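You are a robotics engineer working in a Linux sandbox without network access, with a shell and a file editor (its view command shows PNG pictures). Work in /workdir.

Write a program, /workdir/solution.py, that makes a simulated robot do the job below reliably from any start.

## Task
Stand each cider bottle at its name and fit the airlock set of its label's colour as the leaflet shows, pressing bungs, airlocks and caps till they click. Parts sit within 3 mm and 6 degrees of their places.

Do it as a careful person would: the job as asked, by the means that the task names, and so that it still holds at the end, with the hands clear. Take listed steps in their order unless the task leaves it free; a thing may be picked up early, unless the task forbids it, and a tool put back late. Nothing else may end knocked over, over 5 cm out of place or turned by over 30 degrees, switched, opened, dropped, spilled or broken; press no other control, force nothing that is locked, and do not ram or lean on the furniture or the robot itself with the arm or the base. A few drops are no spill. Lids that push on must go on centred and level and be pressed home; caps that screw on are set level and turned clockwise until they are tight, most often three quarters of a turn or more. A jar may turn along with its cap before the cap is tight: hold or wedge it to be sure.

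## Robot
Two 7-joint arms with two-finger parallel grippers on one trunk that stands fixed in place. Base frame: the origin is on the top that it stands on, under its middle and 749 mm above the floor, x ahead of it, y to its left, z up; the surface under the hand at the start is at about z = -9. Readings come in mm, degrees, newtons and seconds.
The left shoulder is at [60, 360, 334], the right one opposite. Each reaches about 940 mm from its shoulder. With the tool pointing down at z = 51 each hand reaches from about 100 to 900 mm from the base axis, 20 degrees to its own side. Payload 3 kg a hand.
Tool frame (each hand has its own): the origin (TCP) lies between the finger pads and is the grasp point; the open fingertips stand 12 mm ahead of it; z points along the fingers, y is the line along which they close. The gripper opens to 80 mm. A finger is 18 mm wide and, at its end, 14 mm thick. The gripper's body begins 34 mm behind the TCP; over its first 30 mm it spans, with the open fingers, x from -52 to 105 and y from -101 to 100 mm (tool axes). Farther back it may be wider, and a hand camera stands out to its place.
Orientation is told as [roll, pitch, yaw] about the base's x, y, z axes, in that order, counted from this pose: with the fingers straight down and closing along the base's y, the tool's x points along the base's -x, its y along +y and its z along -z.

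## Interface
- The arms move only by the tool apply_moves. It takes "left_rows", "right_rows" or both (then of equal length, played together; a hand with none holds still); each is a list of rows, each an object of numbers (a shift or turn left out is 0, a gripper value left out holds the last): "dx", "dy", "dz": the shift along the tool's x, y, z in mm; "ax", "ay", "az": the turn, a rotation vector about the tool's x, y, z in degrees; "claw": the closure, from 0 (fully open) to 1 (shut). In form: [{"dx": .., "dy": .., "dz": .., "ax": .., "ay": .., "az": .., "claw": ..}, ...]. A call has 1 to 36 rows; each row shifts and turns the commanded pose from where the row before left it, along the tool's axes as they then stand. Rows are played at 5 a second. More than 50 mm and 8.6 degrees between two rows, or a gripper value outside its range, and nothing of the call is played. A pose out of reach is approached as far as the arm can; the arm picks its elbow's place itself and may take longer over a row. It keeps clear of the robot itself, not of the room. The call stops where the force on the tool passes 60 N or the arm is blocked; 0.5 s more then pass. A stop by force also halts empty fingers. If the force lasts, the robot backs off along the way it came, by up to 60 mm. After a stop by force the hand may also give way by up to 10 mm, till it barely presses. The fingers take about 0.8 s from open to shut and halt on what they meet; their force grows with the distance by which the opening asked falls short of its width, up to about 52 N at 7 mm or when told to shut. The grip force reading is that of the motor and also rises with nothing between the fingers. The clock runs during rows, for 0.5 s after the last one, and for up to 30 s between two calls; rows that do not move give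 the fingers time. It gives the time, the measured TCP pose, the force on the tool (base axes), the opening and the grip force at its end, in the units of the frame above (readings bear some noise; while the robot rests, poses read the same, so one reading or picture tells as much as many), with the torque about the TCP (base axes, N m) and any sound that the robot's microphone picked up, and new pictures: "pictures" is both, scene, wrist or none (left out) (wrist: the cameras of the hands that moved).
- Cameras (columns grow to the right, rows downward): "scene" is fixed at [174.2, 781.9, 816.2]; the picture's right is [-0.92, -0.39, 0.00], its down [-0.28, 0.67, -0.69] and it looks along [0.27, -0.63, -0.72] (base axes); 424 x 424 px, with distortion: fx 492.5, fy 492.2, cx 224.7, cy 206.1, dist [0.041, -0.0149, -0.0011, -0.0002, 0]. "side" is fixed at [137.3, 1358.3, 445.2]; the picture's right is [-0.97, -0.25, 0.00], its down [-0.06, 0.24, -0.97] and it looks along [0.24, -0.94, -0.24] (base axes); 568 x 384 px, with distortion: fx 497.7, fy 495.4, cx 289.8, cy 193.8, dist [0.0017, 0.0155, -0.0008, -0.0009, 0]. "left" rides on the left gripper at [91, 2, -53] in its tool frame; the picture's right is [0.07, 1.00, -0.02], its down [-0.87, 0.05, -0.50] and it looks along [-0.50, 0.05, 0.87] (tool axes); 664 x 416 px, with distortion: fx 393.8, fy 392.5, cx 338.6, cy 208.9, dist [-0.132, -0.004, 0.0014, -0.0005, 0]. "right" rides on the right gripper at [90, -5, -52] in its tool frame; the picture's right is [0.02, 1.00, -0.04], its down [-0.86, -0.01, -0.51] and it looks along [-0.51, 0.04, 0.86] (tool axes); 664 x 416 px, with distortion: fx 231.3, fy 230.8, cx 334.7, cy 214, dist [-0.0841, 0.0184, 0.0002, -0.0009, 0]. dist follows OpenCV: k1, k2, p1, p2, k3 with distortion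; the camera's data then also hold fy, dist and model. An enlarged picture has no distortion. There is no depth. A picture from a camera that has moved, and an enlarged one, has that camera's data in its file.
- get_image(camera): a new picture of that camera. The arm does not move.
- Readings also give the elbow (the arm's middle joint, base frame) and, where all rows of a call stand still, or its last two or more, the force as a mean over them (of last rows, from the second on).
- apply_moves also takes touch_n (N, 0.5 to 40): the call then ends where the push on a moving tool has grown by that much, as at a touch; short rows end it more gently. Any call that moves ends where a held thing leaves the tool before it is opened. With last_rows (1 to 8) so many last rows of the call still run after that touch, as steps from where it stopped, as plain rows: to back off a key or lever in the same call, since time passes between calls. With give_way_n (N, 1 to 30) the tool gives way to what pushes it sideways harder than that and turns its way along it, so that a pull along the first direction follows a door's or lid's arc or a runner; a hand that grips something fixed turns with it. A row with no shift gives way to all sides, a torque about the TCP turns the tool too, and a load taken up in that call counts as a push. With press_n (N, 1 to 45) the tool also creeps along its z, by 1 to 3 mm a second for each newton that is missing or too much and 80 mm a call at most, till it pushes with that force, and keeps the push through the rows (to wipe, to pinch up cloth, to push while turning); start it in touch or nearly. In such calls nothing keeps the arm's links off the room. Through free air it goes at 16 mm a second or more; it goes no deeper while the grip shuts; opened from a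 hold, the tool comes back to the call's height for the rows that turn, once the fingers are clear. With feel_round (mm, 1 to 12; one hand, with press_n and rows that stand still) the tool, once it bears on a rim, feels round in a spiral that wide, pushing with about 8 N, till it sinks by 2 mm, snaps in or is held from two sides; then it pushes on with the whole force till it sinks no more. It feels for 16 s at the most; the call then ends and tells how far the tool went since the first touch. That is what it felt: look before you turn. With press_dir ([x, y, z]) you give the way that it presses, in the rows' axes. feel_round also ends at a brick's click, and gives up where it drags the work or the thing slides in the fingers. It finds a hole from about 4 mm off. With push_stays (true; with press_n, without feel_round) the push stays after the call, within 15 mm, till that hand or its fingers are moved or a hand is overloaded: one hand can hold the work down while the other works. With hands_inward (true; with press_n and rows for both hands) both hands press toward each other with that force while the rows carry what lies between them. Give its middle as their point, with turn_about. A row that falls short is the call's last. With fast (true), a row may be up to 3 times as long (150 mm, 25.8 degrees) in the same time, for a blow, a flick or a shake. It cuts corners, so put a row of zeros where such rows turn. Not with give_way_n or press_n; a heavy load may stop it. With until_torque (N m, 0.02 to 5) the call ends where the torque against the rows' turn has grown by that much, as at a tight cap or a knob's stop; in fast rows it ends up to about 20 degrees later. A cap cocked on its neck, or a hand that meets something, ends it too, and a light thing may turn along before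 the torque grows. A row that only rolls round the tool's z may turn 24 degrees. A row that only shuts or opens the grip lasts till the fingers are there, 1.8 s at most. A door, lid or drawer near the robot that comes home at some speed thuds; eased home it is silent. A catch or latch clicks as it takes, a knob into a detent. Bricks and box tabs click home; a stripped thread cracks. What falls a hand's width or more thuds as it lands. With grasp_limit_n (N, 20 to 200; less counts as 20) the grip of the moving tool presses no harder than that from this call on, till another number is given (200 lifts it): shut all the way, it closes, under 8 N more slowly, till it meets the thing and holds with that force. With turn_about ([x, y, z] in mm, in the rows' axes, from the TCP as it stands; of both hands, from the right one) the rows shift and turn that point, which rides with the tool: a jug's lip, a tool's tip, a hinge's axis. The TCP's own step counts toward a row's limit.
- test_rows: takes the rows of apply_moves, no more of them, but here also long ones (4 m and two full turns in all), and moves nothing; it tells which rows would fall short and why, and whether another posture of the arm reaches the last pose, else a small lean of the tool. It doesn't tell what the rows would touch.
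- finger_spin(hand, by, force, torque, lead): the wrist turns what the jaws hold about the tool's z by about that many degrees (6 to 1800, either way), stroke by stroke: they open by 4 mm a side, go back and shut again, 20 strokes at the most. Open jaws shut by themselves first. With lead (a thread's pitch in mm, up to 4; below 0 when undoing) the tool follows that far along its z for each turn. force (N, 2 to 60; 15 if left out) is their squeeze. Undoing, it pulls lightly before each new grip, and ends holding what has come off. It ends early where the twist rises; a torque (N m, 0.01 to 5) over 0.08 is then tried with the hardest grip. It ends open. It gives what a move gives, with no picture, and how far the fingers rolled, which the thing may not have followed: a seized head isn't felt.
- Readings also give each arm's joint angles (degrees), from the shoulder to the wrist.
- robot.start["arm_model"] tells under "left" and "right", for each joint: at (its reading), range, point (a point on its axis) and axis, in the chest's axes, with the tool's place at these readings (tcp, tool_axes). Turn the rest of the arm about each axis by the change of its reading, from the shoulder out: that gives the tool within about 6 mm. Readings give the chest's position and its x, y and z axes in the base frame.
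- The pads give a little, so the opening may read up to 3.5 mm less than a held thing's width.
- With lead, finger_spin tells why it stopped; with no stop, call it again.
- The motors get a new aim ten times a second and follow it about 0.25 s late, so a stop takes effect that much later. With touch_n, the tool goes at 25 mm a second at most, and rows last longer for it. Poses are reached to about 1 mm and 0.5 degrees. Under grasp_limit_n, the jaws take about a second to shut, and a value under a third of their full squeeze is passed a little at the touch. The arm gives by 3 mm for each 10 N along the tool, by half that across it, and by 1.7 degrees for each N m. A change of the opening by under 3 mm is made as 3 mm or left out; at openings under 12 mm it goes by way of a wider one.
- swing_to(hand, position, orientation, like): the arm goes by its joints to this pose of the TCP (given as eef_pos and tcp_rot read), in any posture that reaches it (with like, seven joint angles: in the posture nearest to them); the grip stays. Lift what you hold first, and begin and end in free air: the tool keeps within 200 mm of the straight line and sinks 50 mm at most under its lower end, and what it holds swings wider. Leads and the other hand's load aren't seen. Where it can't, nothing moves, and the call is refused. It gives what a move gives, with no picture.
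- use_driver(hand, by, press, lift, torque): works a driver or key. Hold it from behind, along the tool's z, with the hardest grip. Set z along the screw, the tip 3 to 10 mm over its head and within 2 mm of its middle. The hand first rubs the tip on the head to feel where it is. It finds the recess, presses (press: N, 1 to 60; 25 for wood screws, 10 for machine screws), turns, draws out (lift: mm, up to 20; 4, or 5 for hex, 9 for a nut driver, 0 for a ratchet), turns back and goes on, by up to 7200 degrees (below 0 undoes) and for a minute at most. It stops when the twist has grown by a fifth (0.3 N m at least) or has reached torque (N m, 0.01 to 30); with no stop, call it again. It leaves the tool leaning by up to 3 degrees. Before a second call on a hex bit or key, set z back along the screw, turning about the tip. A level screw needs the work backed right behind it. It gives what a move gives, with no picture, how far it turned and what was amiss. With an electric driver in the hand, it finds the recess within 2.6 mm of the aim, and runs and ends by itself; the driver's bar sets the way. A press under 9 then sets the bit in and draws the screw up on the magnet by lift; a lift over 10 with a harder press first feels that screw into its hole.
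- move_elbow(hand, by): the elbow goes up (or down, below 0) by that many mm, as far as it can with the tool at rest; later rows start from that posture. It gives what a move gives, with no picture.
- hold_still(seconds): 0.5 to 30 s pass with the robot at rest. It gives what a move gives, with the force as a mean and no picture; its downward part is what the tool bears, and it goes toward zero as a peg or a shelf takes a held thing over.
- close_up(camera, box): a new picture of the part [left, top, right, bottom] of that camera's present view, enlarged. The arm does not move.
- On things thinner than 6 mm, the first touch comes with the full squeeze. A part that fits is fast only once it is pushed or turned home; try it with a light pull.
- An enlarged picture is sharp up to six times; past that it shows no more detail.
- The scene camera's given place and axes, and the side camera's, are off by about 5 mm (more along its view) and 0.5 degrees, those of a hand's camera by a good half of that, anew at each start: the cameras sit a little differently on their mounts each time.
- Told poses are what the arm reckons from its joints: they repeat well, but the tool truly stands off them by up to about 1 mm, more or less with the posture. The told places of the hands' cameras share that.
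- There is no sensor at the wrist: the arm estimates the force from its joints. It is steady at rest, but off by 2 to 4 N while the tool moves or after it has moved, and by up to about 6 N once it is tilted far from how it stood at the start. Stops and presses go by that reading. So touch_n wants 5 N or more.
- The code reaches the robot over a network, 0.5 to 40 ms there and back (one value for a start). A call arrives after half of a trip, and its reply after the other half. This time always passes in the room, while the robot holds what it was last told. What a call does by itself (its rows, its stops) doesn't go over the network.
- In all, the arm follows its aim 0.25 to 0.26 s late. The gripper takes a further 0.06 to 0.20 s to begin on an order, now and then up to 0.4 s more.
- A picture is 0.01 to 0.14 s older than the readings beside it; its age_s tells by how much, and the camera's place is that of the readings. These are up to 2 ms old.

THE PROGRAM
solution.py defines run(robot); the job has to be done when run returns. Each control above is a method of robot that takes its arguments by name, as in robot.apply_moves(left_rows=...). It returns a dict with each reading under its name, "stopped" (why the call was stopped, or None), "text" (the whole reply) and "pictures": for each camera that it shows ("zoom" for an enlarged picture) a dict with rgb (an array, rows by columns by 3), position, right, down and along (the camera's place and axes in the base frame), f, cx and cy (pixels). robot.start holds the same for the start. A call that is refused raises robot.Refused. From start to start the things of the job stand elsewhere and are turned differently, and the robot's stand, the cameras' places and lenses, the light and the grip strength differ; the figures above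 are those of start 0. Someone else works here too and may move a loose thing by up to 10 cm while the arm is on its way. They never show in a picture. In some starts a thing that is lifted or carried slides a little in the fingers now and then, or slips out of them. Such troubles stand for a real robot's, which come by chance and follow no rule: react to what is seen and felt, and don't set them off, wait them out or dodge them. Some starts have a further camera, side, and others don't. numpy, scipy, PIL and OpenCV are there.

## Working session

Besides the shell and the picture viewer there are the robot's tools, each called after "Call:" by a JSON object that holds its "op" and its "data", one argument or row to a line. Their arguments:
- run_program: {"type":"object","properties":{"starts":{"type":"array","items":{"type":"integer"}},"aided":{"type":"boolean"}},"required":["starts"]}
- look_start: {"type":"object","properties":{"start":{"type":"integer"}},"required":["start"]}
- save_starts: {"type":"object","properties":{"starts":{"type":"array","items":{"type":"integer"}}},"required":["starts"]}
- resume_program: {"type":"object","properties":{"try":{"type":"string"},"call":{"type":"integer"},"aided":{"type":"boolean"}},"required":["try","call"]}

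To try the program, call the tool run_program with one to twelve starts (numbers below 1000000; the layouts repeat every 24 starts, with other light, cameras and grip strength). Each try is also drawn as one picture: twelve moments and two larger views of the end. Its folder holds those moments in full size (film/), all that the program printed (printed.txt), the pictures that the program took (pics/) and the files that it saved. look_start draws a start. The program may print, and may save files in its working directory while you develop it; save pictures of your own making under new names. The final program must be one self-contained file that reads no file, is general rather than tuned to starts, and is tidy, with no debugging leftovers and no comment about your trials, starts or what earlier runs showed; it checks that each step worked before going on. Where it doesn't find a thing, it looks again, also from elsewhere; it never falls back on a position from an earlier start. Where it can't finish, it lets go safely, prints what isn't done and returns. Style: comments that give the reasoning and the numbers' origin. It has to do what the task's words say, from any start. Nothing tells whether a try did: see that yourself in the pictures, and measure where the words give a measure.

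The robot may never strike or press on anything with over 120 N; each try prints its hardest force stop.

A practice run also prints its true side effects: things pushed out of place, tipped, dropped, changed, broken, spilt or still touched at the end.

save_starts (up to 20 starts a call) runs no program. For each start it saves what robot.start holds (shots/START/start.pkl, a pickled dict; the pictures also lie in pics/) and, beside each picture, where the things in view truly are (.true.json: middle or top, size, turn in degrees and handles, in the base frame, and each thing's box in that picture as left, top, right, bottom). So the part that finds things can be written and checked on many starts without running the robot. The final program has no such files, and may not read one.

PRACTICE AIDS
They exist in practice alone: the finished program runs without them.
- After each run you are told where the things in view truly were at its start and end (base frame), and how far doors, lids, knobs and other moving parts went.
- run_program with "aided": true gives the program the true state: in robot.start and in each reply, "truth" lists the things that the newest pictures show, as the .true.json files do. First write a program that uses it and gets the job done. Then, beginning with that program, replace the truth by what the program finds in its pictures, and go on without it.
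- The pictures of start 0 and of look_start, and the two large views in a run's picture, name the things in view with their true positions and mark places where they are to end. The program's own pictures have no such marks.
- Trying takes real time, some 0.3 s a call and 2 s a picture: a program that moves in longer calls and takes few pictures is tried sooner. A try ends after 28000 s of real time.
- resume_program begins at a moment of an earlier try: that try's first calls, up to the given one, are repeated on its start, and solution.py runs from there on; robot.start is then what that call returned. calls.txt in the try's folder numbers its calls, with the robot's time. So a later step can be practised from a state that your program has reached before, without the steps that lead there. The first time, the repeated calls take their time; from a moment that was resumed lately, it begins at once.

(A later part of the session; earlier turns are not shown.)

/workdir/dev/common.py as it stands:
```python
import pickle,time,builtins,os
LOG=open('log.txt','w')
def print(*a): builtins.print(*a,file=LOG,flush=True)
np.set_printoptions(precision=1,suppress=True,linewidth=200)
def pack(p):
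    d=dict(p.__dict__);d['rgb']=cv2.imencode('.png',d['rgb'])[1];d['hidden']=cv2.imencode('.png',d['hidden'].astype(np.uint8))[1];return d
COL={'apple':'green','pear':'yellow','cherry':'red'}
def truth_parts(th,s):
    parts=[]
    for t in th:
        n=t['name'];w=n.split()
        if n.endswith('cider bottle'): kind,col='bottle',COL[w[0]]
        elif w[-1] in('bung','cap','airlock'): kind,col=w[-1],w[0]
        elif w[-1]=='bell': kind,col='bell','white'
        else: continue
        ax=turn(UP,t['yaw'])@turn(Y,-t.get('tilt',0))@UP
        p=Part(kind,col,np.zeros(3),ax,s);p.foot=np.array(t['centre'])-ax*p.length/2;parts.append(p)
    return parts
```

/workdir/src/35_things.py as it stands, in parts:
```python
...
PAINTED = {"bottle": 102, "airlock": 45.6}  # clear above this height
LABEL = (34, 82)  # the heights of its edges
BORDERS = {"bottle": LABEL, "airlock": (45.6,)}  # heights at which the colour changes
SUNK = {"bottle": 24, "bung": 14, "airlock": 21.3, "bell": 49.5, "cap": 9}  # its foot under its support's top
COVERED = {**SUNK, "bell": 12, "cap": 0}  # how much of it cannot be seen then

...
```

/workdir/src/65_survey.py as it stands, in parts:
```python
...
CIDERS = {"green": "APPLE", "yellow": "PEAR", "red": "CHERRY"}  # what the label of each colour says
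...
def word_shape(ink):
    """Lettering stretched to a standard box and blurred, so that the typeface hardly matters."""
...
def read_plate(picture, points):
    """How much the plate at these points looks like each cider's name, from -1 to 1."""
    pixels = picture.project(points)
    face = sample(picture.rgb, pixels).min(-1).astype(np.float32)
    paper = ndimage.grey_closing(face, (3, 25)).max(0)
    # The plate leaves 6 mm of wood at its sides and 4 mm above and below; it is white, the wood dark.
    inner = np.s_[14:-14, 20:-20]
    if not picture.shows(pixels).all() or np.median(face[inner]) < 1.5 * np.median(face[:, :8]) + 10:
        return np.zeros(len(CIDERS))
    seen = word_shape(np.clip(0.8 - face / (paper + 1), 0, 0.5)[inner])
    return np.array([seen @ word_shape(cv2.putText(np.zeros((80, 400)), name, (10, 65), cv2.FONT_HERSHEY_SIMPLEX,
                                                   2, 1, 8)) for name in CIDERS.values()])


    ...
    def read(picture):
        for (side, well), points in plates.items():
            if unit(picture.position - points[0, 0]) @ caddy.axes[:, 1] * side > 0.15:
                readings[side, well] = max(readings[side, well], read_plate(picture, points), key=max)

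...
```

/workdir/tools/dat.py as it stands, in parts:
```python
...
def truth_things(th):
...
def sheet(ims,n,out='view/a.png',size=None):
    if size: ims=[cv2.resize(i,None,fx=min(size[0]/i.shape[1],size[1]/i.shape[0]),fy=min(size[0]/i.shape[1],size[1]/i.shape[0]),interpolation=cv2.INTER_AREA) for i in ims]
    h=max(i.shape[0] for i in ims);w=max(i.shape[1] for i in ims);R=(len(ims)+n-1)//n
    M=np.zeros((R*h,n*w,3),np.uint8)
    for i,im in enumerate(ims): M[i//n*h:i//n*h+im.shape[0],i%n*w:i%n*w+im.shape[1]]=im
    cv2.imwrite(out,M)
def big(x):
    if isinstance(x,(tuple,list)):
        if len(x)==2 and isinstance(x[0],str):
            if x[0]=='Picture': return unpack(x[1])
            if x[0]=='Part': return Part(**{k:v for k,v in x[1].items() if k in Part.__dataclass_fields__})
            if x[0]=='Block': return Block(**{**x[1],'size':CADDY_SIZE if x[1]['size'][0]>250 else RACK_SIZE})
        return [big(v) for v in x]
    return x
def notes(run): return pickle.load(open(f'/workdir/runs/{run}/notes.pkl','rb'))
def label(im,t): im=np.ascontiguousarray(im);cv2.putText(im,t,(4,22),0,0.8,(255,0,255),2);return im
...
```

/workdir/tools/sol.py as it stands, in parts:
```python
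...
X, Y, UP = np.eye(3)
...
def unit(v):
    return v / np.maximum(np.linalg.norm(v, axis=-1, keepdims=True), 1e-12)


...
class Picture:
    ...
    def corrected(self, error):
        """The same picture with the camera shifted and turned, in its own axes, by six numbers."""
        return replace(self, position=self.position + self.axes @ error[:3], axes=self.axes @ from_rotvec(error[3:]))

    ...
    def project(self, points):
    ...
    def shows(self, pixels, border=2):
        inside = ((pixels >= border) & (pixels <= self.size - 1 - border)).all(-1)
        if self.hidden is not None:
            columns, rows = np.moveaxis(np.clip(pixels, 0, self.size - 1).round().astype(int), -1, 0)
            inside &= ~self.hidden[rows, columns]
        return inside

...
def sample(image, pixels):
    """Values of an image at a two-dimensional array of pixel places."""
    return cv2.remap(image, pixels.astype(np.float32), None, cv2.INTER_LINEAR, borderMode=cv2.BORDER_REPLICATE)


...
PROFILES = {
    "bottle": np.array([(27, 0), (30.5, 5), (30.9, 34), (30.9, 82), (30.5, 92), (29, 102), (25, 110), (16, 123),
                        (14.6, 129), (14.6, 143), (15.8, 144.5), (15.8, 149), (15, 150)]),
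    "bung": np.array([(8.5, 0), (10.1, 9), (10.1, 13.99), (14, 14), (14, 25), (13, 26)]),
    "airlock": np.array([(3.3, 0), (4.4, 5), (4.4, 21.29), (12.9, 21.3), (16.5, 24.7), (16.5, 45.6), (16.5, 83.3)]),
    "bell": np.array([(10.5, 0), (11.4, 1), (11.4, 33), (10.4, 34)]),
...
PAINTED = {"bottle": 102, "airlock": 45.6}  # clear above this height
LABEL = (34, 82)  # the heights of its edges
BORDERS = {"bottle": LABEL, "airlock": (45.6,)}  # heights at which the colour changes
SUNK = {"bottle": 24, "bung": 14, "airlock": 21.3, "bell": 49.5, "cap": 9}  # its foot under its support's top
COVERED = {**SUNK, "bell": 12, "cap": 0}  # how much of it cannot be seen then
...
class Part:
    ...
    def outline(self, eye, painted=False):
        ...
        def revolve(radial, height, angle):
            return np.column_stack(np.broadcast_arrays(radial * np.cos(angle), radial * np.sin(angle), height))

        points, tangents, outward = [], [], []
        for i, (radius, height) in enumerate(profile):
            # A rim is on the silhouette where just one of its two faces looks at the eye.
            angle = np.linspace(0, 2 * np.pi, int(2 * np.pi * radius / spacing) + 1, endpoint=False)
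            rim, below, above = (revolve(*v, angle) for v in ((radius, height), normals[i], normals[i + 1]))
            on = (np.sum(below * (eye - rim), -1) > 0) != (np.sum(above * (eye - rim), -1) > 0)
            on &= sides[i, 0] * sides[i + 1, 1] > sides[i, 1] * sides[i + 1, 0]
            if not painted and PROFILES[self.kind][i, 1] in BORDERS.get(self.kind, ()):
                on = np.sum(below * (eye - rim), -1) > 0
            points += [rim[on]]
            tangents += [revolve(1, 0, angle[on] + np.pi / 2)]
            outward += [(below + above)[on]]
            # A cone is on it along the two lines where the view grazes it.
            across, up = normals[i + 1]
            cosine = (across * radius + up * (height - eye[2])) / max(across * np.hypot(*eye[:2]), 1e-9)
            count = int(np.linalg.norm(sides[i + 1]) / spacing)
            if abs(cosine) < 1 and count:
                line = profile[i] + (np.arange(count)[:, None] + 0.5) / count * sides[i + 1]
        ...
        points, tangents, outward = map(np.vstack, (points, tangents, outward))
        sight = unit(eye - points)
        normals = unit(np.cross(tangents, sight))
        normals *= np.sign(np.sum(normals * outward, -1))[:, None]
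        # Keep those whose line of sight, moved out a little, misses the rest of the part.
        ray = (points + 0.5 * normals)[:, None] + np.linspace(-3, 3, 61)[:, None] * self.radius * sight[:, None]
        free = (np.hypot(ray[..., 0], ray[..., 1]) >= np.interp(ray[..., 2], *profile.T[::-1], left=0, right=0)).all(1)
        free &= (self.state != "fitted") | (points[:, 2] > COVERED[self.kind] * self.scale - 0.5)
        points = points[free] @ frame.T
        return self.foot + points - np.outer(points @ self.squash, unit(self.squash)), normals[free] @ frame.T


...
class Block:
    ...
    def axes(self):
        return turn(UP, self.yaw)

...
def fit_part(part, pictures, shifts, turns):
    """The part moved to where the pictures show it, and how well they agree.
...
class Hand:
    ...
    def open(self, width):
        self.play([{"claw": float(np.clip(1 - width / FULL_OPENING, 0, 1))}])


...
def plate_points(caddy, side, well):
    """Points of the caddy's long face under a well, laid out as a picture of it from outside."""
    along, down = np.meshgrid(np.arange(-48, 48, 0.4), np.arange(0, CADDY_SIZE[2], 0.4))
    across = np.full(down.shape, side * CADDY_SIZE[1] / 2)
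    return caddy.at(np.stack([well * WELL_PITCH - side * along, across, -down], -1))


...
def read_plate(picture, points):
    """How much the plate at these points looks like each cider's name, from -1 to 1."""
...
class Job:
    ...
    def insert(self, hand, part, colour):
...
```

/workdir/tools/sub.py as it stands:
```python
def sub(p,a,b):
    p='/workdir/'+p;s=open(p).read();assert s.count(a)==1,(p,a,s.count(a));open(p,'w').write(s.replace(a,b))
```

View /workdir/view/a.png

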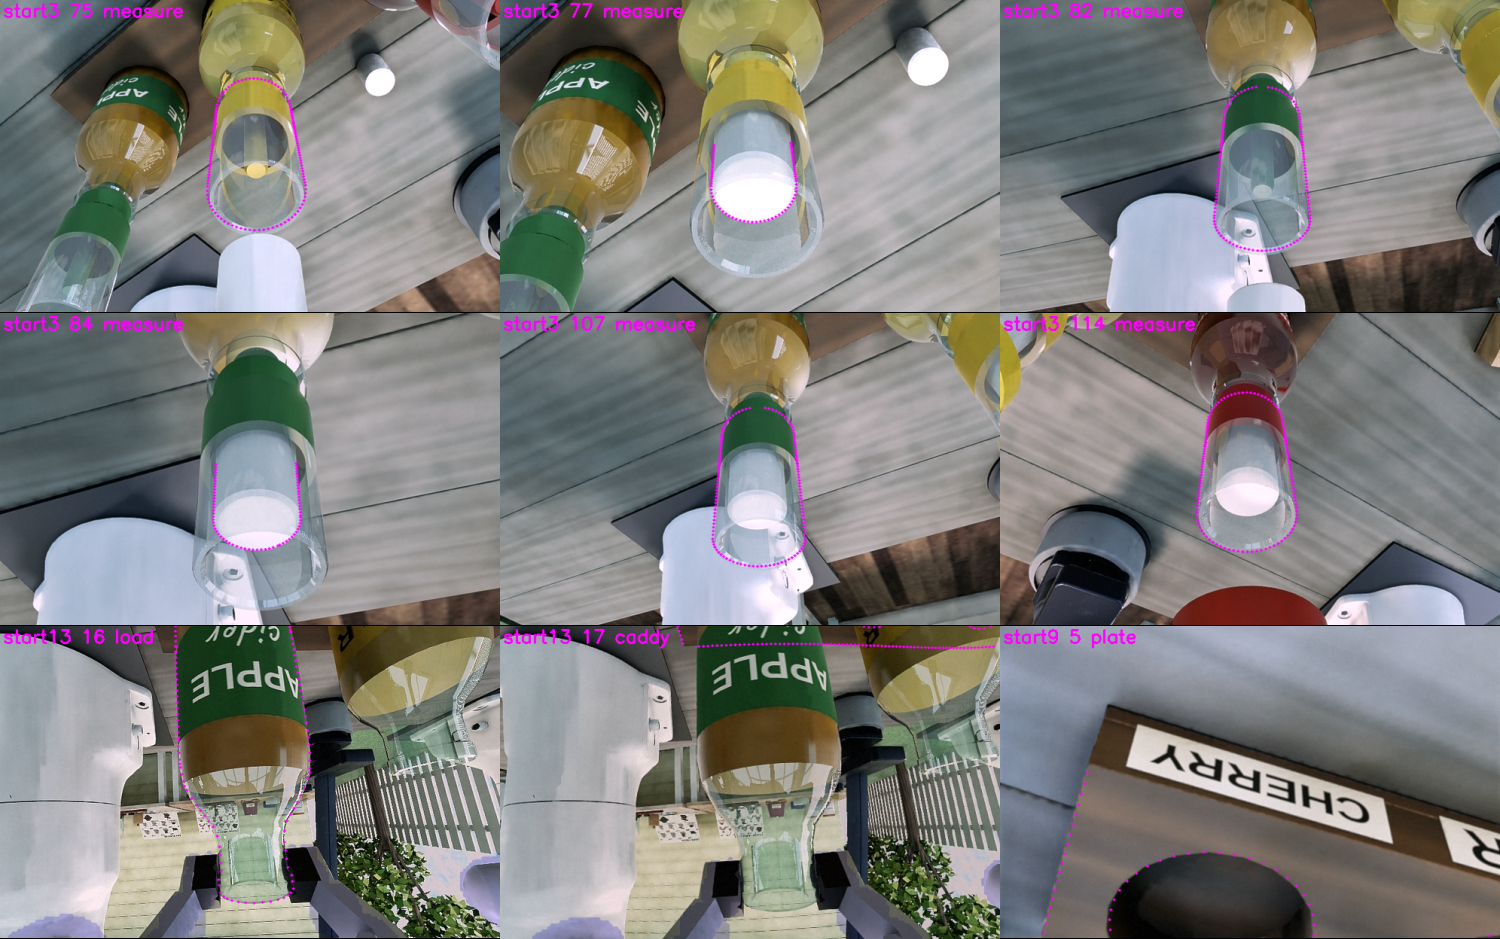

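```bash
cd /workdir && python3 - <<'E'
import sys;sys.path.insert(0,'tools')
from sub import sub
sub('src/35_things.py','''BORDERS = {"bottle": LABEL, "airlock": (45.6,)}  # heights at which the colour changes
''','''# Further circles that show as edges: the label's and the paint's borders, and the rims of the mouths.
CIRCLES = {"bottle": [(30.9, 82), (10.5, 150)], "airlock": [(16.5, 45.6), (16.5, 83.3), (14.5, 83.3)]}
''')
sub('src/35_things.py','''            if not painted and PROFILES[self.kind][i, 1] in BORDERS.get(self.kind, ()):
                on = np.sum(below * (eye - rim), -1) > 0
''','')
sub('src/35_things.py','''        points = points[free] @ frame.T
        return self.foot + points - np.outer(points @ self.squash, unit(self.squash)), normals[free] @ frame.T
''','''        points, normals = points[free], normals[free]
        for radius, height in () if painted else CIRCLES.get(self.kind, ()):
            angle = np.radians(np.arange(0, 360, 6))
            circle = revolve(radius, height, angle) * self.scale
            seen = (np.sum(revolve(1, 0, angle) * (eye - circle), -1) > 0) | (height > PAINTED[self.kind])
            points = np.vstack([points, circle[seen]])
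            normals = np.vstack([normals, unit(np.cross(revolve(1, 0, angle + np.pi / 2), eye - circle))[seen]])
        points = points @ frame.T
        return self.foot + points - np.outer(points @ self.squash, unit(self.squash)), normals @ frame.T
''')
E
python3 tools/build.py dev/common.py dev/log.py; cat > /tmp/t5.py <<'E'
import sys;sys.path.insert(0,'tools')
from dat import *
import sol
def tparts(th,s):
    return truth_things(th+[dict(name='caddy',size=[300*s],centre=[0,0,0],yaw=0)])[1]
M={'airlock':[],'bottle':[]}
for run in('018_start3','018_start9','018_start13'):
    for tag,d,tr in notes(run):
        if tag=='measure' and d[1][1]['kind'] in M and d[1][1]['state']=='fitted':
            pic,a,b=big(d);q=[q for q in tparts(tr,a.scale) if str(q)==str(a)]
            if q: M[a.kind].append((pic,a,q[0]))
def ev(kind):
    E=[];A=[]
    for pic,a,q in M[kind]:
        p,g=fit_part(a,[pic],np.diag([3,3,0.4]),5*UP[None]);E.append(np.linalg.norm((p.middle-q.middle)[:2]));A.append(g)
    print(kind,sol.CIRCLES[kind],len(E),'err mean %.2f max %.2f agree %.3f min %.2f'%(np.mean(E),max(E),np.mean(A),min(A)))
for C in([],[(16.5,45.6)],*[[(16.5,h),(16.5,83.3),(r,83.3)] for h,r in((45.6,14.1),(45.6,14.5),(45.6,14.9),(45.1,14.5),(46.1,14.5))]): sol.CIRCLES['airlock']=C;ev('airlock')
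for C in([],*[[(30.9,h),(r,150)] for h,r in((82,10),(82,10.5),(82,11),(82,11.5),(82,12),(80,11),(84,11))]): sol.CIRCLES['bottle']=C;ev('bottle')
E
python3 /tmp/t5.py; grep -h " plate" runs/018*/log.txt | cut -c1-200
```

```text
airlock [] 23 err mean 1.05 max 2.22 agree 0.770 min 0.60
airlock [(16.5, 45.6)] 23 err mean 0.82 max 1.84 agree 0.814 min 0.69
airlock [(16.5, 45.6), (16.5, 83.3), (14.1, 83.3)] 23 err mean 0.86 max 1.88 agree 0.656 min 0.49
airlock [(16.5, 45.6), (16.5, 83.3), (14.5, 83.3)] 23 err mean 0.90 max 1.93 agree 0.665 min 0.44
airlock [(16.5, 45.6), (16.5, 83.3), (14.9, 83.3)] 23 err mean 0.94 max 1.96 agree 0.641 min 0.42
airlock [(16.5, 45.1), (16.5, 83.3), (14.5, 83.3)] 23 err mean 1.03 max 2.47 agree 0.670 min 0.44
airlock [(16.5, 46.1), (16.5, 83.3), (14.5, 83.3)] 23 err mean 0.91 max 1.85 agree 0.631 min 0.42
bottle [] 18 err mean 0.80 max 2.16 agree 0.778 min 0.65
bottle [(30.9, 82), (10, 150)] 18 err mean 1.19 max 1.72 agree 0.623 min 0.47
bottle [(30.9, 82), (10.5, 150)] 18 err mean 1.08 max 1.92 agree 0.604 min 0.51
bottle [(30.9, 82), (11, 150)] 18 err mean 1.19 max 3.26 agree 0.611 min 0.47
bottle [(30.9, 82), (11.5, 150)] 18 err mean 1.13 max 2.88 agree 0.699 min 0.44
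bottle [(30.9, 82), (12, 150)] 18 err mean 1.42 max 2.97 agree 0.615 min 0.49
bottle [(30.9, 80), (11, 150)] 18 err mean 1.28 max 3.28 agree 0.600 min 0.41
bottle [(30.9, 84), (11, 150)] 18 err mean 0.78 max 2.19 agree 0.692 min 0.52
#5 plates {(1, 0): [-0.11, 0.8, 0.18], (1, -1): [0.12, -0.07, 0.03], (1, 1): [0.71, -0.02, -0.25]} 
#5 plates {(1, 0): [-0.13, 0.76, 0.18], (1, -1): [-0.08, 0.2, 0.48], (1, 1): [0.65, -0.04, -0.26]} 
#5 plate 1 -1 [0.15, -0.24, 0.0] 
#6 plate 1 1 [0.54, -0.05, -0.19] 
#7 plates {(1, 0): [-0.13, 0.62, 0.15], (1, -1): [0.15, -0.24, 0.0], (1, 1): [0.54, -0.05, -0.19]} 
```

```bash
cd /workdir && sed -i '/^for C in/d' /tmp/t5.py && cat >> /tmp/t5.py <<'E'
for L in(82.8,83.3,83.8,84.3):
  sol.PROFILES['airlock'][-1,1]=L;print(L,end=' ')
  for C in([(16.5,45.6)],[(16.5,45.6),(16.5,L),(14.5,L)]): sol.CIRCLES['airlock']=C;ev('airlock')
for C in[[(30.9,h)] for h in(83,84,85,86)]+[[(30.9,84),(30.9,h)] for h in(32,34,36,38,40)]: sol.CIRCLES['bottle']=C;ev('bottle')
ims=[]
for run,i in(('018_start9',5),('018_start9',6)):
    pic,caddy,side,well=big(notes(run)[i][1]);ims.append(sample(pic.rgb,pic.project(plate_points(caddy,side,well)))[:,:,::-1])
for run in('018_start3','018_start13','013_start0'):
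    caddy,err,near=big(notes(run)[2][1]);k=0
    for n,p in near:
        p=p.corrected(err[n]);P=plate_points(caddy,1,-1)
        if unit(p.position-P[0,0])@caddy.axes[:,1]>0.15 and k<3: ims.append(label(sample(p.rgb,p.project(P))[:,:,::-1],str(read_plate(p,P)[2].round(2))));k+=1
sheet(ims,4)
E
python3 /tmp/t5.py
```

```text
82.8 airlock [(16.5, 45.6)] 23 err mean 0.84 max 1.89 agree 0.779 min 0.50
airlock [(16.5, 45.6), (16.5, 82.8), (14.5, 82.8)] 23 err mean 0.98 max 2.11 agree 0.633 min 0.44
83.3 airlock [(16.5, 45.6)] 23 err mean 0.82 max 1.84 agree 0.814 min 0.69
airlock [(16.5, 45.6), (16.5, 83.3), (14.5, 83.3)] 23 err mean 0.90 max 1.93 agree 0.665 min 0.44
83.8 airlock [(16.5, 45.6)] 23 err mean 0.86 max 2.04 agree 0.808 min 0.70
airlock [(16.5, 45.6), (16.5, 83.8), (14.5, 83.8)] 23 err mean 0.89 max 2.00 agree 0.685 min 0.45
84.3 airlock [(16.5, 45.6)] 23 err mean 0.94 max 2.36 agree 0.776 min 0.67
airlock [(16.5, 45.6), (16.5, 84.3), (14.5, 84.3)] 23 err mean 0.97 max 2.39 agree 0.681 min 0.48
bottle [(30.9, 83)] 18 err mean 1.03 max 2.21 agree 0.777 min 0.58
bottle [(30.9, 84)] 18 err mean 0.76 max 1.86 agree 0.801 min 0.56
bottle [(30.9, 85)] 18 err mean 0.68 max 1.35 agree 0.800 min 0.62
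bottle [(30.9, 86)] 18 err mean 0.81 max 1.50 agree 0.786 min 0.68
bottle [(30.9, 84), (30.9, 32)] 18 err mean 0.70 max 1.54 agree 0.742 min 0.48
bottle [(30.9, 84), (30.9, 34)] 18 err mean 0.71 max 1.55 agree 0.727 min 0.48
bottle [(30.9, 84), (30.9, 36)] 18 err mean 0.71 max 1.56 agree 0.759 min 0.58
bottle [(30.9, 84), (30.9, 38)] 18 err mean 0.72 max 1.60 agree 0.820 min 0.61
bottle [(30.9, 84), (30.9, 40)] 18 err mean 0.77 max 1.66 agree 0.785 min 0.59
```

View /workdir/view/a.png

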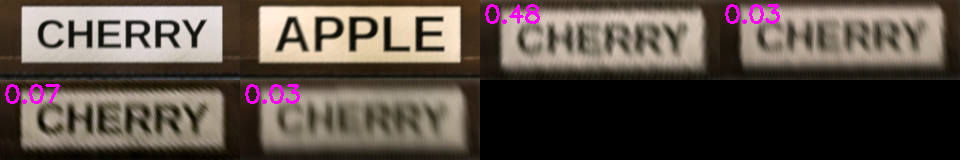

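```bash
cd /workdir && python3 - <<'E'
import sys;sys.path.insert(0,'tools')
from sub import sub
sub('src/35_things.py','''LABEL = (34, 82)  # the heights of its edges
# Further circles that show as edges: the label's and the paint's borders, and the rims of the mouths.
CIRCLES = {"bottle": [(30.9, 82), (10.5, 150)], "airlock": [(16.5, 45.6), (16.5, 83.3), (14.5, 83.3)]}
''','''LABEL = (38, 84.5)  # the heights of its edges
BORDERS = {"bottle": LABEL, "airlock": (PAINTED["airlock"],)}  # heights at which the colour changes
''')
sub('src/35_things.py','''        for radius, height in () if painted else CIRCLES.get(self.kind, ()):
            angle = np.radians(np.arange(0, 360, 6))
            circle = revolve(radius, height, angle) * self.scale
            seen = (np.sum(revolve(1, 0, angle) * (eye - circle), -1) > 0) | (height > PAINTED[self.kind])
            points = np.vstack([points, circle[seen]])
            normals = np.vstack([normals, unit(np.cross(revolve(1, 0, angle + np.pi / 2), eye - circle))[seen]])
''','''        for height in () if painted else BORDERS.get(self.kind, ()):
            angle = np.radians(np.arange(0, 360, 6))
            border = revolve(self.radius, height * self.scale, angle)
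            facing = np.sum(revolve(1, 0, angle) * (eye - border), -1) > 0
            points = np.vstack([points, border[facing]])
            normals = np.vstack([normals, unit(np.cross(revolve(1, 0, angle + np.pi / 2), eye - border))[facing]])
''')
s=open('src/65_survey.py').read()
a=s.index('    paper = ndimage.grey_closing');b=s.index('    return np.array([seen @')
s=s[:a]+'''    paper = ndimage.grey_closing(face, (5, 25))  # wider than a letter's strokes
    wood, white = np.percentile(face, (10, 85))
    plate = ndimage.binary_erosion(ndimage.binary_fill_holes(paper > (wood + white) / 2), iterations=5)
    if not picture.shows(pixels).all() or white < 2 * wood or plate.mean() < 0.3:
        return np.zeros(len(CIDERS))
    seen = word_shape(np.clip(0.8 - face / (paper.max(0) + 1), 0, 0.5) * plate)
'''+s[b:]
open('src/65_survey.py','w').write(s)
E
python3 tools/build.py dev/common.py dev/log.py; cat > /tmp/t5.py <<'E'
import sys;sys.path.insert(0,'tools')
from dat import *
for run,i in(('018_start9',5),('018_start9',6)):
    pic,caddy,side,well=big(notes(run)[i][1]);print(read_plate(pic,plate_points(caddy,side,well)))
for run in('018_start3','018_start13','013_start0','018_start9'):
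    caddy,err,near=big(notes(run)[2][1]);print(run)
    for side in(-1,1):
      for well in(-1,0,1):
        P=plate_points(caddy,side,well)
        R=[read_plate(p.corrected(err[n]),P) for n,p in near if unit(p.position-P[0,0])@caddy.axes[:,1]*side>0.15]
        if any(r.any() for r in R): print('  ',side,well,*[r for r in R if r.any()])
E
python3 /tmp/t5.py
```

```text
[-0.26  0.26  0.84]
[ 0.91 -0.11 -0.29]
018_start3
   -1 -1 [-0.07  0.18  0.23]
   -1 0 [-0.01  0.06  0.25] [-0.02  0.25  0.09]
   1 -1 [-0.22  0.21  0.7 ] [-0.11  0.22  0.44]
   1 0 [-0.13  0.79  0.17] [-0.14  0.77  0.16]
   1 1 [ 0.79 -0.09 -0.34] [ 0.67 -0.07 -0.27]
018_start13
   -1 -1 [ 0.07 -0.01  0.25] [-0.01  0.12  0.27]
   -1 0 [-0.1   0.09  0.11] [-0.2  -0.08 -0.03]
   -1 1 [0.03 0.22 0.12]
   1 -1 [-0.23  0.2   0.73] [-0.11  0.17  0.43]
   1 0 [-0.1   0.86  0.17] [-0.13  0.68  0.14]
   1 1 [ 0.79 -0.04 -0.27] [ 0.64 -0.06 -0.29]
013_start0
   -1 -1 [0.03 0.07 0.07]
   -1 0 [ 0.24  0.1  -0.02]
   -1 1 [-0.16  0.14  0.09]
018_start9
   -1 -1 [0.12 0.15 0.2 ]
   -1 0 [ 0.03 -0.05 -0.03]
   1 -1 [-0.09  0.22  0.29] [-0.    0.12  0.17]
   1 0 [-0.13  0.66  0.14] [-0.11  0.53  0.15]
   1 1 [ 0.03 -0.02 -0.05] [ 0.07 -0.01 -0.09]
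```

```bash
cd /workdir && wc -l src/* dev/* tools/* && cat src/00_head.py src/10_geometry.py src/20_arm.py
```

```text
    14 src/00_head.py
   109 src/10_geometry.py
   157 src/20_arm.py
    87 src/30_picture.py
   191 src/35_things.py
   116 src/40_fit.py
   104 src/45_room.py
   152 src/50_find.py
   264 src/60_hand.py
   141 src/65_survey.py
   136 src/70_plan.py
   255 src/80_job.py
    18 dev/common.py
    68 dev/exp1.py
    23 dev/exp2.py
    33 dev/log.py
    18 dev/snap.py
    56 dev/survey.py
    38 dev/survey2.py
    65 dev/swingtest.py
    20 dev/tr.py
    57 tools/base.py
     7 tools/build.py
    48 tools/dat.py
    29 tools/dry.py
     2 tools/lg.sh
    10 tools/ls_truth.py
     6 tools/m.py
    13 tools/mont.py
    36 tools/plot_layouts.py
    12 tools/show.py
    11 tools/sm.sh
  1726 tools/sol.py
     2 tools/sub.py
    12 tools/tile.py
  4036 total
"""Stand three cider bottles in their caddy and fit their airlock sets.

Units are mm, degrees and newtons; places are in the base frame unless a name says otherwise.
"""
from contextlib import suppress
from dataclasses import dataclass, replace

import cv2
import numpy as np
from scipy import ndimage
from scipy.optimize import linear_sum_assignment
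from scipy.spatial.distance import cdist
from scipy.spatial.transform import Rotation


# ---------------------------------------------------------------------------------------------
# Geometry
# ---------------------------------------------------------------------------------------------

X, Y, UP = np.eye(3)
FINGERS_DOWN = np.diag([-1.0, 1.0, -1.0])  # the tool's axes at roll = pitch = yaw = 0


class Trouble(Exception):
    """A step did not work out; the caller may look again and repeat it."""


def unit(v):
    return v / np.maximum(np.linalg.norm(v, axis=-1, keepdims=True), 1e-12)


def turn(axis, degrees):
    """Rotation matrices about one unit axis, for a number or an array of angles."""
    a = np.radians(degrees)[..., None, None]
    cross = np.cross(np.eye(3), axis)
    return np.eye(3) + np.sin(a) * cross + (1 - np.cos(a)) * (cross @ cross)


def from_rotvec(degrees):
    return Rotation.from_rotvec(degrees, degrees=True).as_matrix()


def to_rotvec(matrix):
    return Rotation.from_matrix(matrix).as_rotvec(degrees=True)


def apply(matrices, vectors):
    return (matrices @ np.asarray(vectors, float)[..., None])[..., 0]


def inverse(matrices):
    return np.swapaxes(matrices, -1, -2)


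def angle_between(a, b):
    return np.degrees(np.arccos(np.clip(np.sum(unit(a) * unit(b), -1), -1, 1)))


def angle_about(axis, a, b):
    """The turn about the axis that takes a into the half plane of b."""
    return np.degrees(np.arctan2(np.cross(a, b) @ axis, np.sum(a * b, -1) - (a @ axis) * (b @ axis)))


def frame_along(axis):
    """Axes (as columns) whose z is the given one and whose y is level."""
    y = np.cross(UP, axis)
    y = unit(y) if np.linalg.norm(y) > 1e-6 else Y
    return np.column_stack([np.cross(y, axis), y, axis])


def level_grid(corners, step, z=0.0):
    xs, ys = (np.arange(low, high + step / 2, step) for low, high in np.transpose(corners))
    return np.stack(np.meshgrid(xs, ys, z, indexing="ij"), -1)[:, :, 0]


@dataclass
class Cylinder:
    foot: np.ndarray
    axis: np.ndarray
    radius: float
    length: float

    def bound(self):
        return self.foot + self.axis * self.length / 2, np.hypot(self.radius, self.length / 2)

    def distance(self, points):
        d = points - self.foot
        h = d @ self.axis
        across = np.sqrt(np.maximum(np.sum(d * d, -1) - h * h, 0)) - self.radius
        along = np.abs(h - self.length / 2) - self.length / 2
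        return np.hypot(np.maximum(across, 0), np.maximum(along, 0)) + np.minimum(np.maximum(across, along), 0)


@dataclass
class Box:
    middle: np.ndarray
    axes: np.ndarray
    half: np.ndarray

    def bound(self):
        return self.middle, np.linalg.norm(self.half)

    def distance(self, points):
        d = np.abs((points - self.middle) @ self.axes) - self.half
        return np.linalg.norm(np.maximum(d, 0), axis=-1) + np.minimum(d.max(-1), 0)


FAR = 40.0  # gaps wider than this are all equally good, which saves computing them


def gaps(solids, centres, radii):
    """For each sphere (centres: ... x n x 3), its distance from the nearest solid, up to FAR."""
    flat = centres.reshape(-1, 3)
    sizes = np.broadcast_to(radii, centres.shape[:-1]).ravel()
    out = np.full(len(flat), FAR)
    if solids:
        middles, reaches = map(np.array, zip(*(solid.bound() for solid in solids)))
        close = cdist(middles, flat) < reaches[:, None] + sizes + FAR
        for solid, near in zip(solids, close):
            if near.any():
                out[near] = np.minimum(out[near], solid.distance(flat[near]) - sizes[near])
    return out.reshape(centres.shape[:-1])


# ---------------------------------------------------------------------------------------------
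# The robot's body: kinematics, and spheres that cover it
# ---------------------------------------------------------------------------------------------

FINGERTIP = 12.0  # ahead of the TCP, from the robot's data
FULL_OPENING = 80.0

# Rows of x, y, z, radius in the tool's frame. The robot's data give only a box round the gripper,
# too coarse for work between bottles, so its outline was measured in pictures from the side.
HAND_BODY = np.array(
    [(x, y, -45, 11.5) for x in (-9, 9) for y in np.linspace(-91, 91, 13)]  # the slim lower edge
    + [(0, y, -72, 32) for y in np.linspace(-76, 76, 7)]
    + [(-41, y, z, 15) for y in (-12, 12) for z in (-54, -75)]  # the block opposite the camera
    + [(95, 0, -64, 24), (62, 0, -82, 16)]  # the camera and its stalk
    + [(0, 0, -135, 48), (0, 68, -115, 34), (68, 0, -115, 34)],  # the flange and its lug
    float)


def hand_spheres(opening):
    """Centres and radii of the spheres that cover the hand at this opening; fingers come first."""
    finger = [(x, opening / 2 + y, z, r) for y, z, r, xs in (
        (3.5, 8.5, 3.5, (-5.5, 5.5)), (10.5, 8.5, 3.5, (-5.5, 5.5)), (7.5, 0, 7.5, (-2.5, 2.5)),
        (13, -13, 8, (-2.5, 2.5)), (17, -26, 10, (-2, 2))) for x in xs]
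    rows = np.vstack([finger, np.array(finger) * (1, -1, 1, 1), HAND_BODY])
    return rows[:, :3], rows[:, 3]


FINGER_SPHERES = 20


def stand_solids():
    """The parts of the robot that never move: both arms' plates and feet, and the mast."""
    solids = [Cylinder(np.array([0.0, 0, -20]), UP, 58, 100),
              Box(np.array([-15.0, 0, 95]), np.eye(3), np.array([98.0, 30, 22])),
              Cylinder(np.array([0.0, 0, 100]), unit(np.array([-0.23, 0, 1])), 26, 900)]
    for y in (-360.0, 360.0):
        solids += [Box(np.array([30, y, -10]), np.eye(3), np.array([130.0, 98, 11])),
                   Cylinder(np.array([60, y, 0]), UP, 74, 60),
                   Cylinder(np.array([60, y, 0]), UP, 62, 290),
                   Cylinder(np.array([0, y, 0]), UP, 97, 35),
                   Cylinder(np.array([-10, y, 0]), UP, 80, 125)]
    return solids


def two_turns(a, b, start, end, branch):
    """Angles with turn(a, first) turn(b, second) start = end, for axes at right angles."""
    on_a, on_b = end @ a, start @ b
    rest = np.sum(start * start, -1) - on_a ** 2 - on_b ** 2
    side = branch * np.sqrt(np.where(rest >= 0, rest, np.nan))
    middle = on_a[:, None] * a + on_b[:, None] * b + side[:, None] * np.cross(a, b)
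    return angle_about(a, middle, end), angle_about(b, start, middle)


class Arm:
    """One arm's kinematics, from robot.start["arm_model"]. Postures are rows of seven angles."""

    LIMIT_MARGIN = 7.0  # left to the arm's own choice of elbow during rows

    def __init__(self, model, chest):
        self.at = np.array(model["at"])
        self.low, self.high = np.array(model["range"]).T
        self.points = np.array(model["point"]) + chest
        self.axes = unit(np.array(model["axis"]))
        self.tcp = np.array(model["tcp"]) + chest
        self.tool = Rotation.from_matrix(np.array(model["tool_axes"]).T).as_matrix()
        p, a = self.points, self.axes
        shoulder, elbow, wrist = p[1], p[3], p[5]
        forearm = a[4] * ((elbow - wrist) @ a[4])
        bulge = a[5] * np.sign(a[0, 2])  # the forearm curves out to one side; the arms are mirror images
        back = -self.tool[:, 2]
        # (joint that carries it, centre, radius); the links are 110 to 125 mm thick in pictures.
        spheres = [(0, shoulder + k * a[1], 64) for k in (-68, 0, 68)]
        spheres += [(1, shoulder + k * (p[2] - shoulder), 66) for k in (0.3, 0.55, 0.8)]
        spheres += [(2, elbow + k * a[3], 60) for k in (-55, 0, 55)]
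        spheres += [(4, wrist + k * forearm, 62) for k in (0.8, 0.6)]
        spheres += [(4, wrist + k * forearm + side * bulge, r)
                    for k, side, r in ((0.45, 50, 50), (0.3, 82, 38), (0.16, 85, 40), (0, 78, 52))]
        spheres += [(5, wrist, 56)] + [(5, self.tcp + k * back, 50) for k in (180, 215, 245)]
        self.carriers, self.centres, self.radii = map(np.array, zip(*spheres))

    def links(self, postures):
        """Rotation and shift of each link from where it is in the model."""
        rotation, shift = np.eye(3), np.zeros(3)
        rotations, shifts = [], []
        for i in range(7):
            joint = turn(self.axes[i], postures[:, i] - self.at[i])
            shift = shift + apply(rotation, self.points[i] - joint @ self.points[i])
            rotation = rotation @ joint
            rotations.append(rotation)
            shifts.append(shift)
        return np.stack(rotations, 1), np.stack(shifts, 1)

    def forward(self, postures):
        """The tool's places and axes, and the centres of the links' spheres."""
        rotations, shifts = self.links(postures)
        spheres = apply(rotations[:, self.carriers], self.centres) + shifts[:, self.carriers]
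        return rotations[:, 6] @ self.tcp + shifts[:, 6], rotations[:, 6] @ self.tool, spheres

    def solve(self, places, axes, step=4.0):
        """All postures that reach the poses, with the last joint on a grid: (pose numbers, postures).

        With the last joint fixed, the wrist's place is known; its distance from the shoulder gives
        the elbow's angle, and the two joint groups at wrist and shoulder follow in closed form.
        """
        p, a = self.points, self.axes
        shoulder, wrist = p[1], p[5]
        grid = np.arange(self.low[6] + 12, self.high[6] - 11, step) - self.at[6]
        pose, t7 = np.repeat(np.arange(len(places)), len(grid)), np.tile(grid, len(places))
        r7 = (axes @ self.tool.T)[pose]
        r6 = r7 @ turn(a[6], -t7)
        to_shoulder = shoulder - (places[pose] + r7 @ (p[6] - self.tcp) + r6 @ (wrist - p[6]))
        u, v = wrist - p[3], shoulder - p[3]
        cosine = (u @ u + v @ v - np.sum(to_shoulder ** 2, -1)) / (2 * np.sqrt((u @ u) * (v @ v)))
        folded = angle_about(a[3], u, v)
        t4 = folded - np.sign(folded) * np.degrees(np.arccos(np.clip(cosine, -1, 1)))
        # Past a cosine of -0.94 the arm is nearly stretched and rows would spin the elbow.
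        keep = (cosine > -0.94) & (t4 + self.at[3] < self.high[3] - self.LIMIT_MARGIN)
        pose, t7, t4, r6, to_shoulder = pose[keep], t7[keep], t4[keep], r6[keep], to_shoulder[keep]
        r4 = turn(a[3], t4)
        found = []
        for wrist_branch in (1, -1):
            t5, t6 = two_turns(a[4], a[5], apply(inverse(r6), to_shoulder), inverse(r4) @ v - u, wrist_branch)
            r3 = r6 @ inverse(r4 @ turn(a[4], t5) @ turn(a[5], t6))
            for branch in (1, -1):
                t1, t2 = two_turns(a[0], a[1], np.tile(a[2], (len(r3), 1)), r3 @ a[2], branch)
                t3 = angle_about(a[2], a[1], inverse(turn(a[0], t1) @ turn(a[1], t2)) @ r3 @ a[1])
                found.append(np.column_stack([t1, t2, t3, t4, t5, t6, t7]))
        middle = (self.low + self.high) / 2
        postures = (np.vstack(found) + self.at - middle + 180) % 360 - 180 + middle
        keep = self.allowed(postures, self.LIMIT_MARGIN)
        keep &= (np.abs(postures[:, [0, 2, 4]]) < (150, 110, 125)).all(1)  # one family: elbow above
        return np.tile(pose, 4)[keep], postures[keep]

    def allowed(self, postures, margin):
        # Beyond 135 degrees in the sixth joint the hand folds against the forearm.
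        return ((postures > self.low + margin) & (postures < self.high - margin)).all(-1) & (postures[..., 5] < 135)

    def awkwardness(self, postures):
        """Near zero for an upright elbow with every joint well inside its range."""
        room = np.minimum(postures - self.low, self.high - postures)
        twist = (postures[:, 2] / 70) ** 2 + (postures[:, 4] / 80) ** 2 + (postures[:, 0] / 150) ** 2
        return 6 * np.exp(-room / 9).sum(1) + twist + 2 * np.exp((45 - postures[:, 3]) / 10)

    def follow(self, postures, places, axes, rounds=3):
        """The postures nearest to the given ones that reach nearby poses, as rows would find them."""
        for _ in range(rounds):
            rotations, shifts = self.links(postures)
            tcp, tool = rotations[:, 6] @ self.tcp + shifts[:, 6], rotations[:, 6] @ self.tool
            joint_axes = apply(rotations, self.axes)
            levers = tcp[:, None] - apply(rotations, self.points) - shifts
            jacobian = inverse(np.concatenate([np.cross(joint_axes, levers) / 300, joint_axes], -1))
            error = np.hstack([(places - tcp) / 300, np.radians(to_rotvec(axes @ inverse(tool)))])
            weights = np.linalg.solve(jacobian @ inverse(jacobian) + 1e-4 * np.eye(6), error[..., None])
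            postures = postures + np.degrees(inverse(jacobian) @ weights)[..., 0].clip(-25, 25)
        return postures
```

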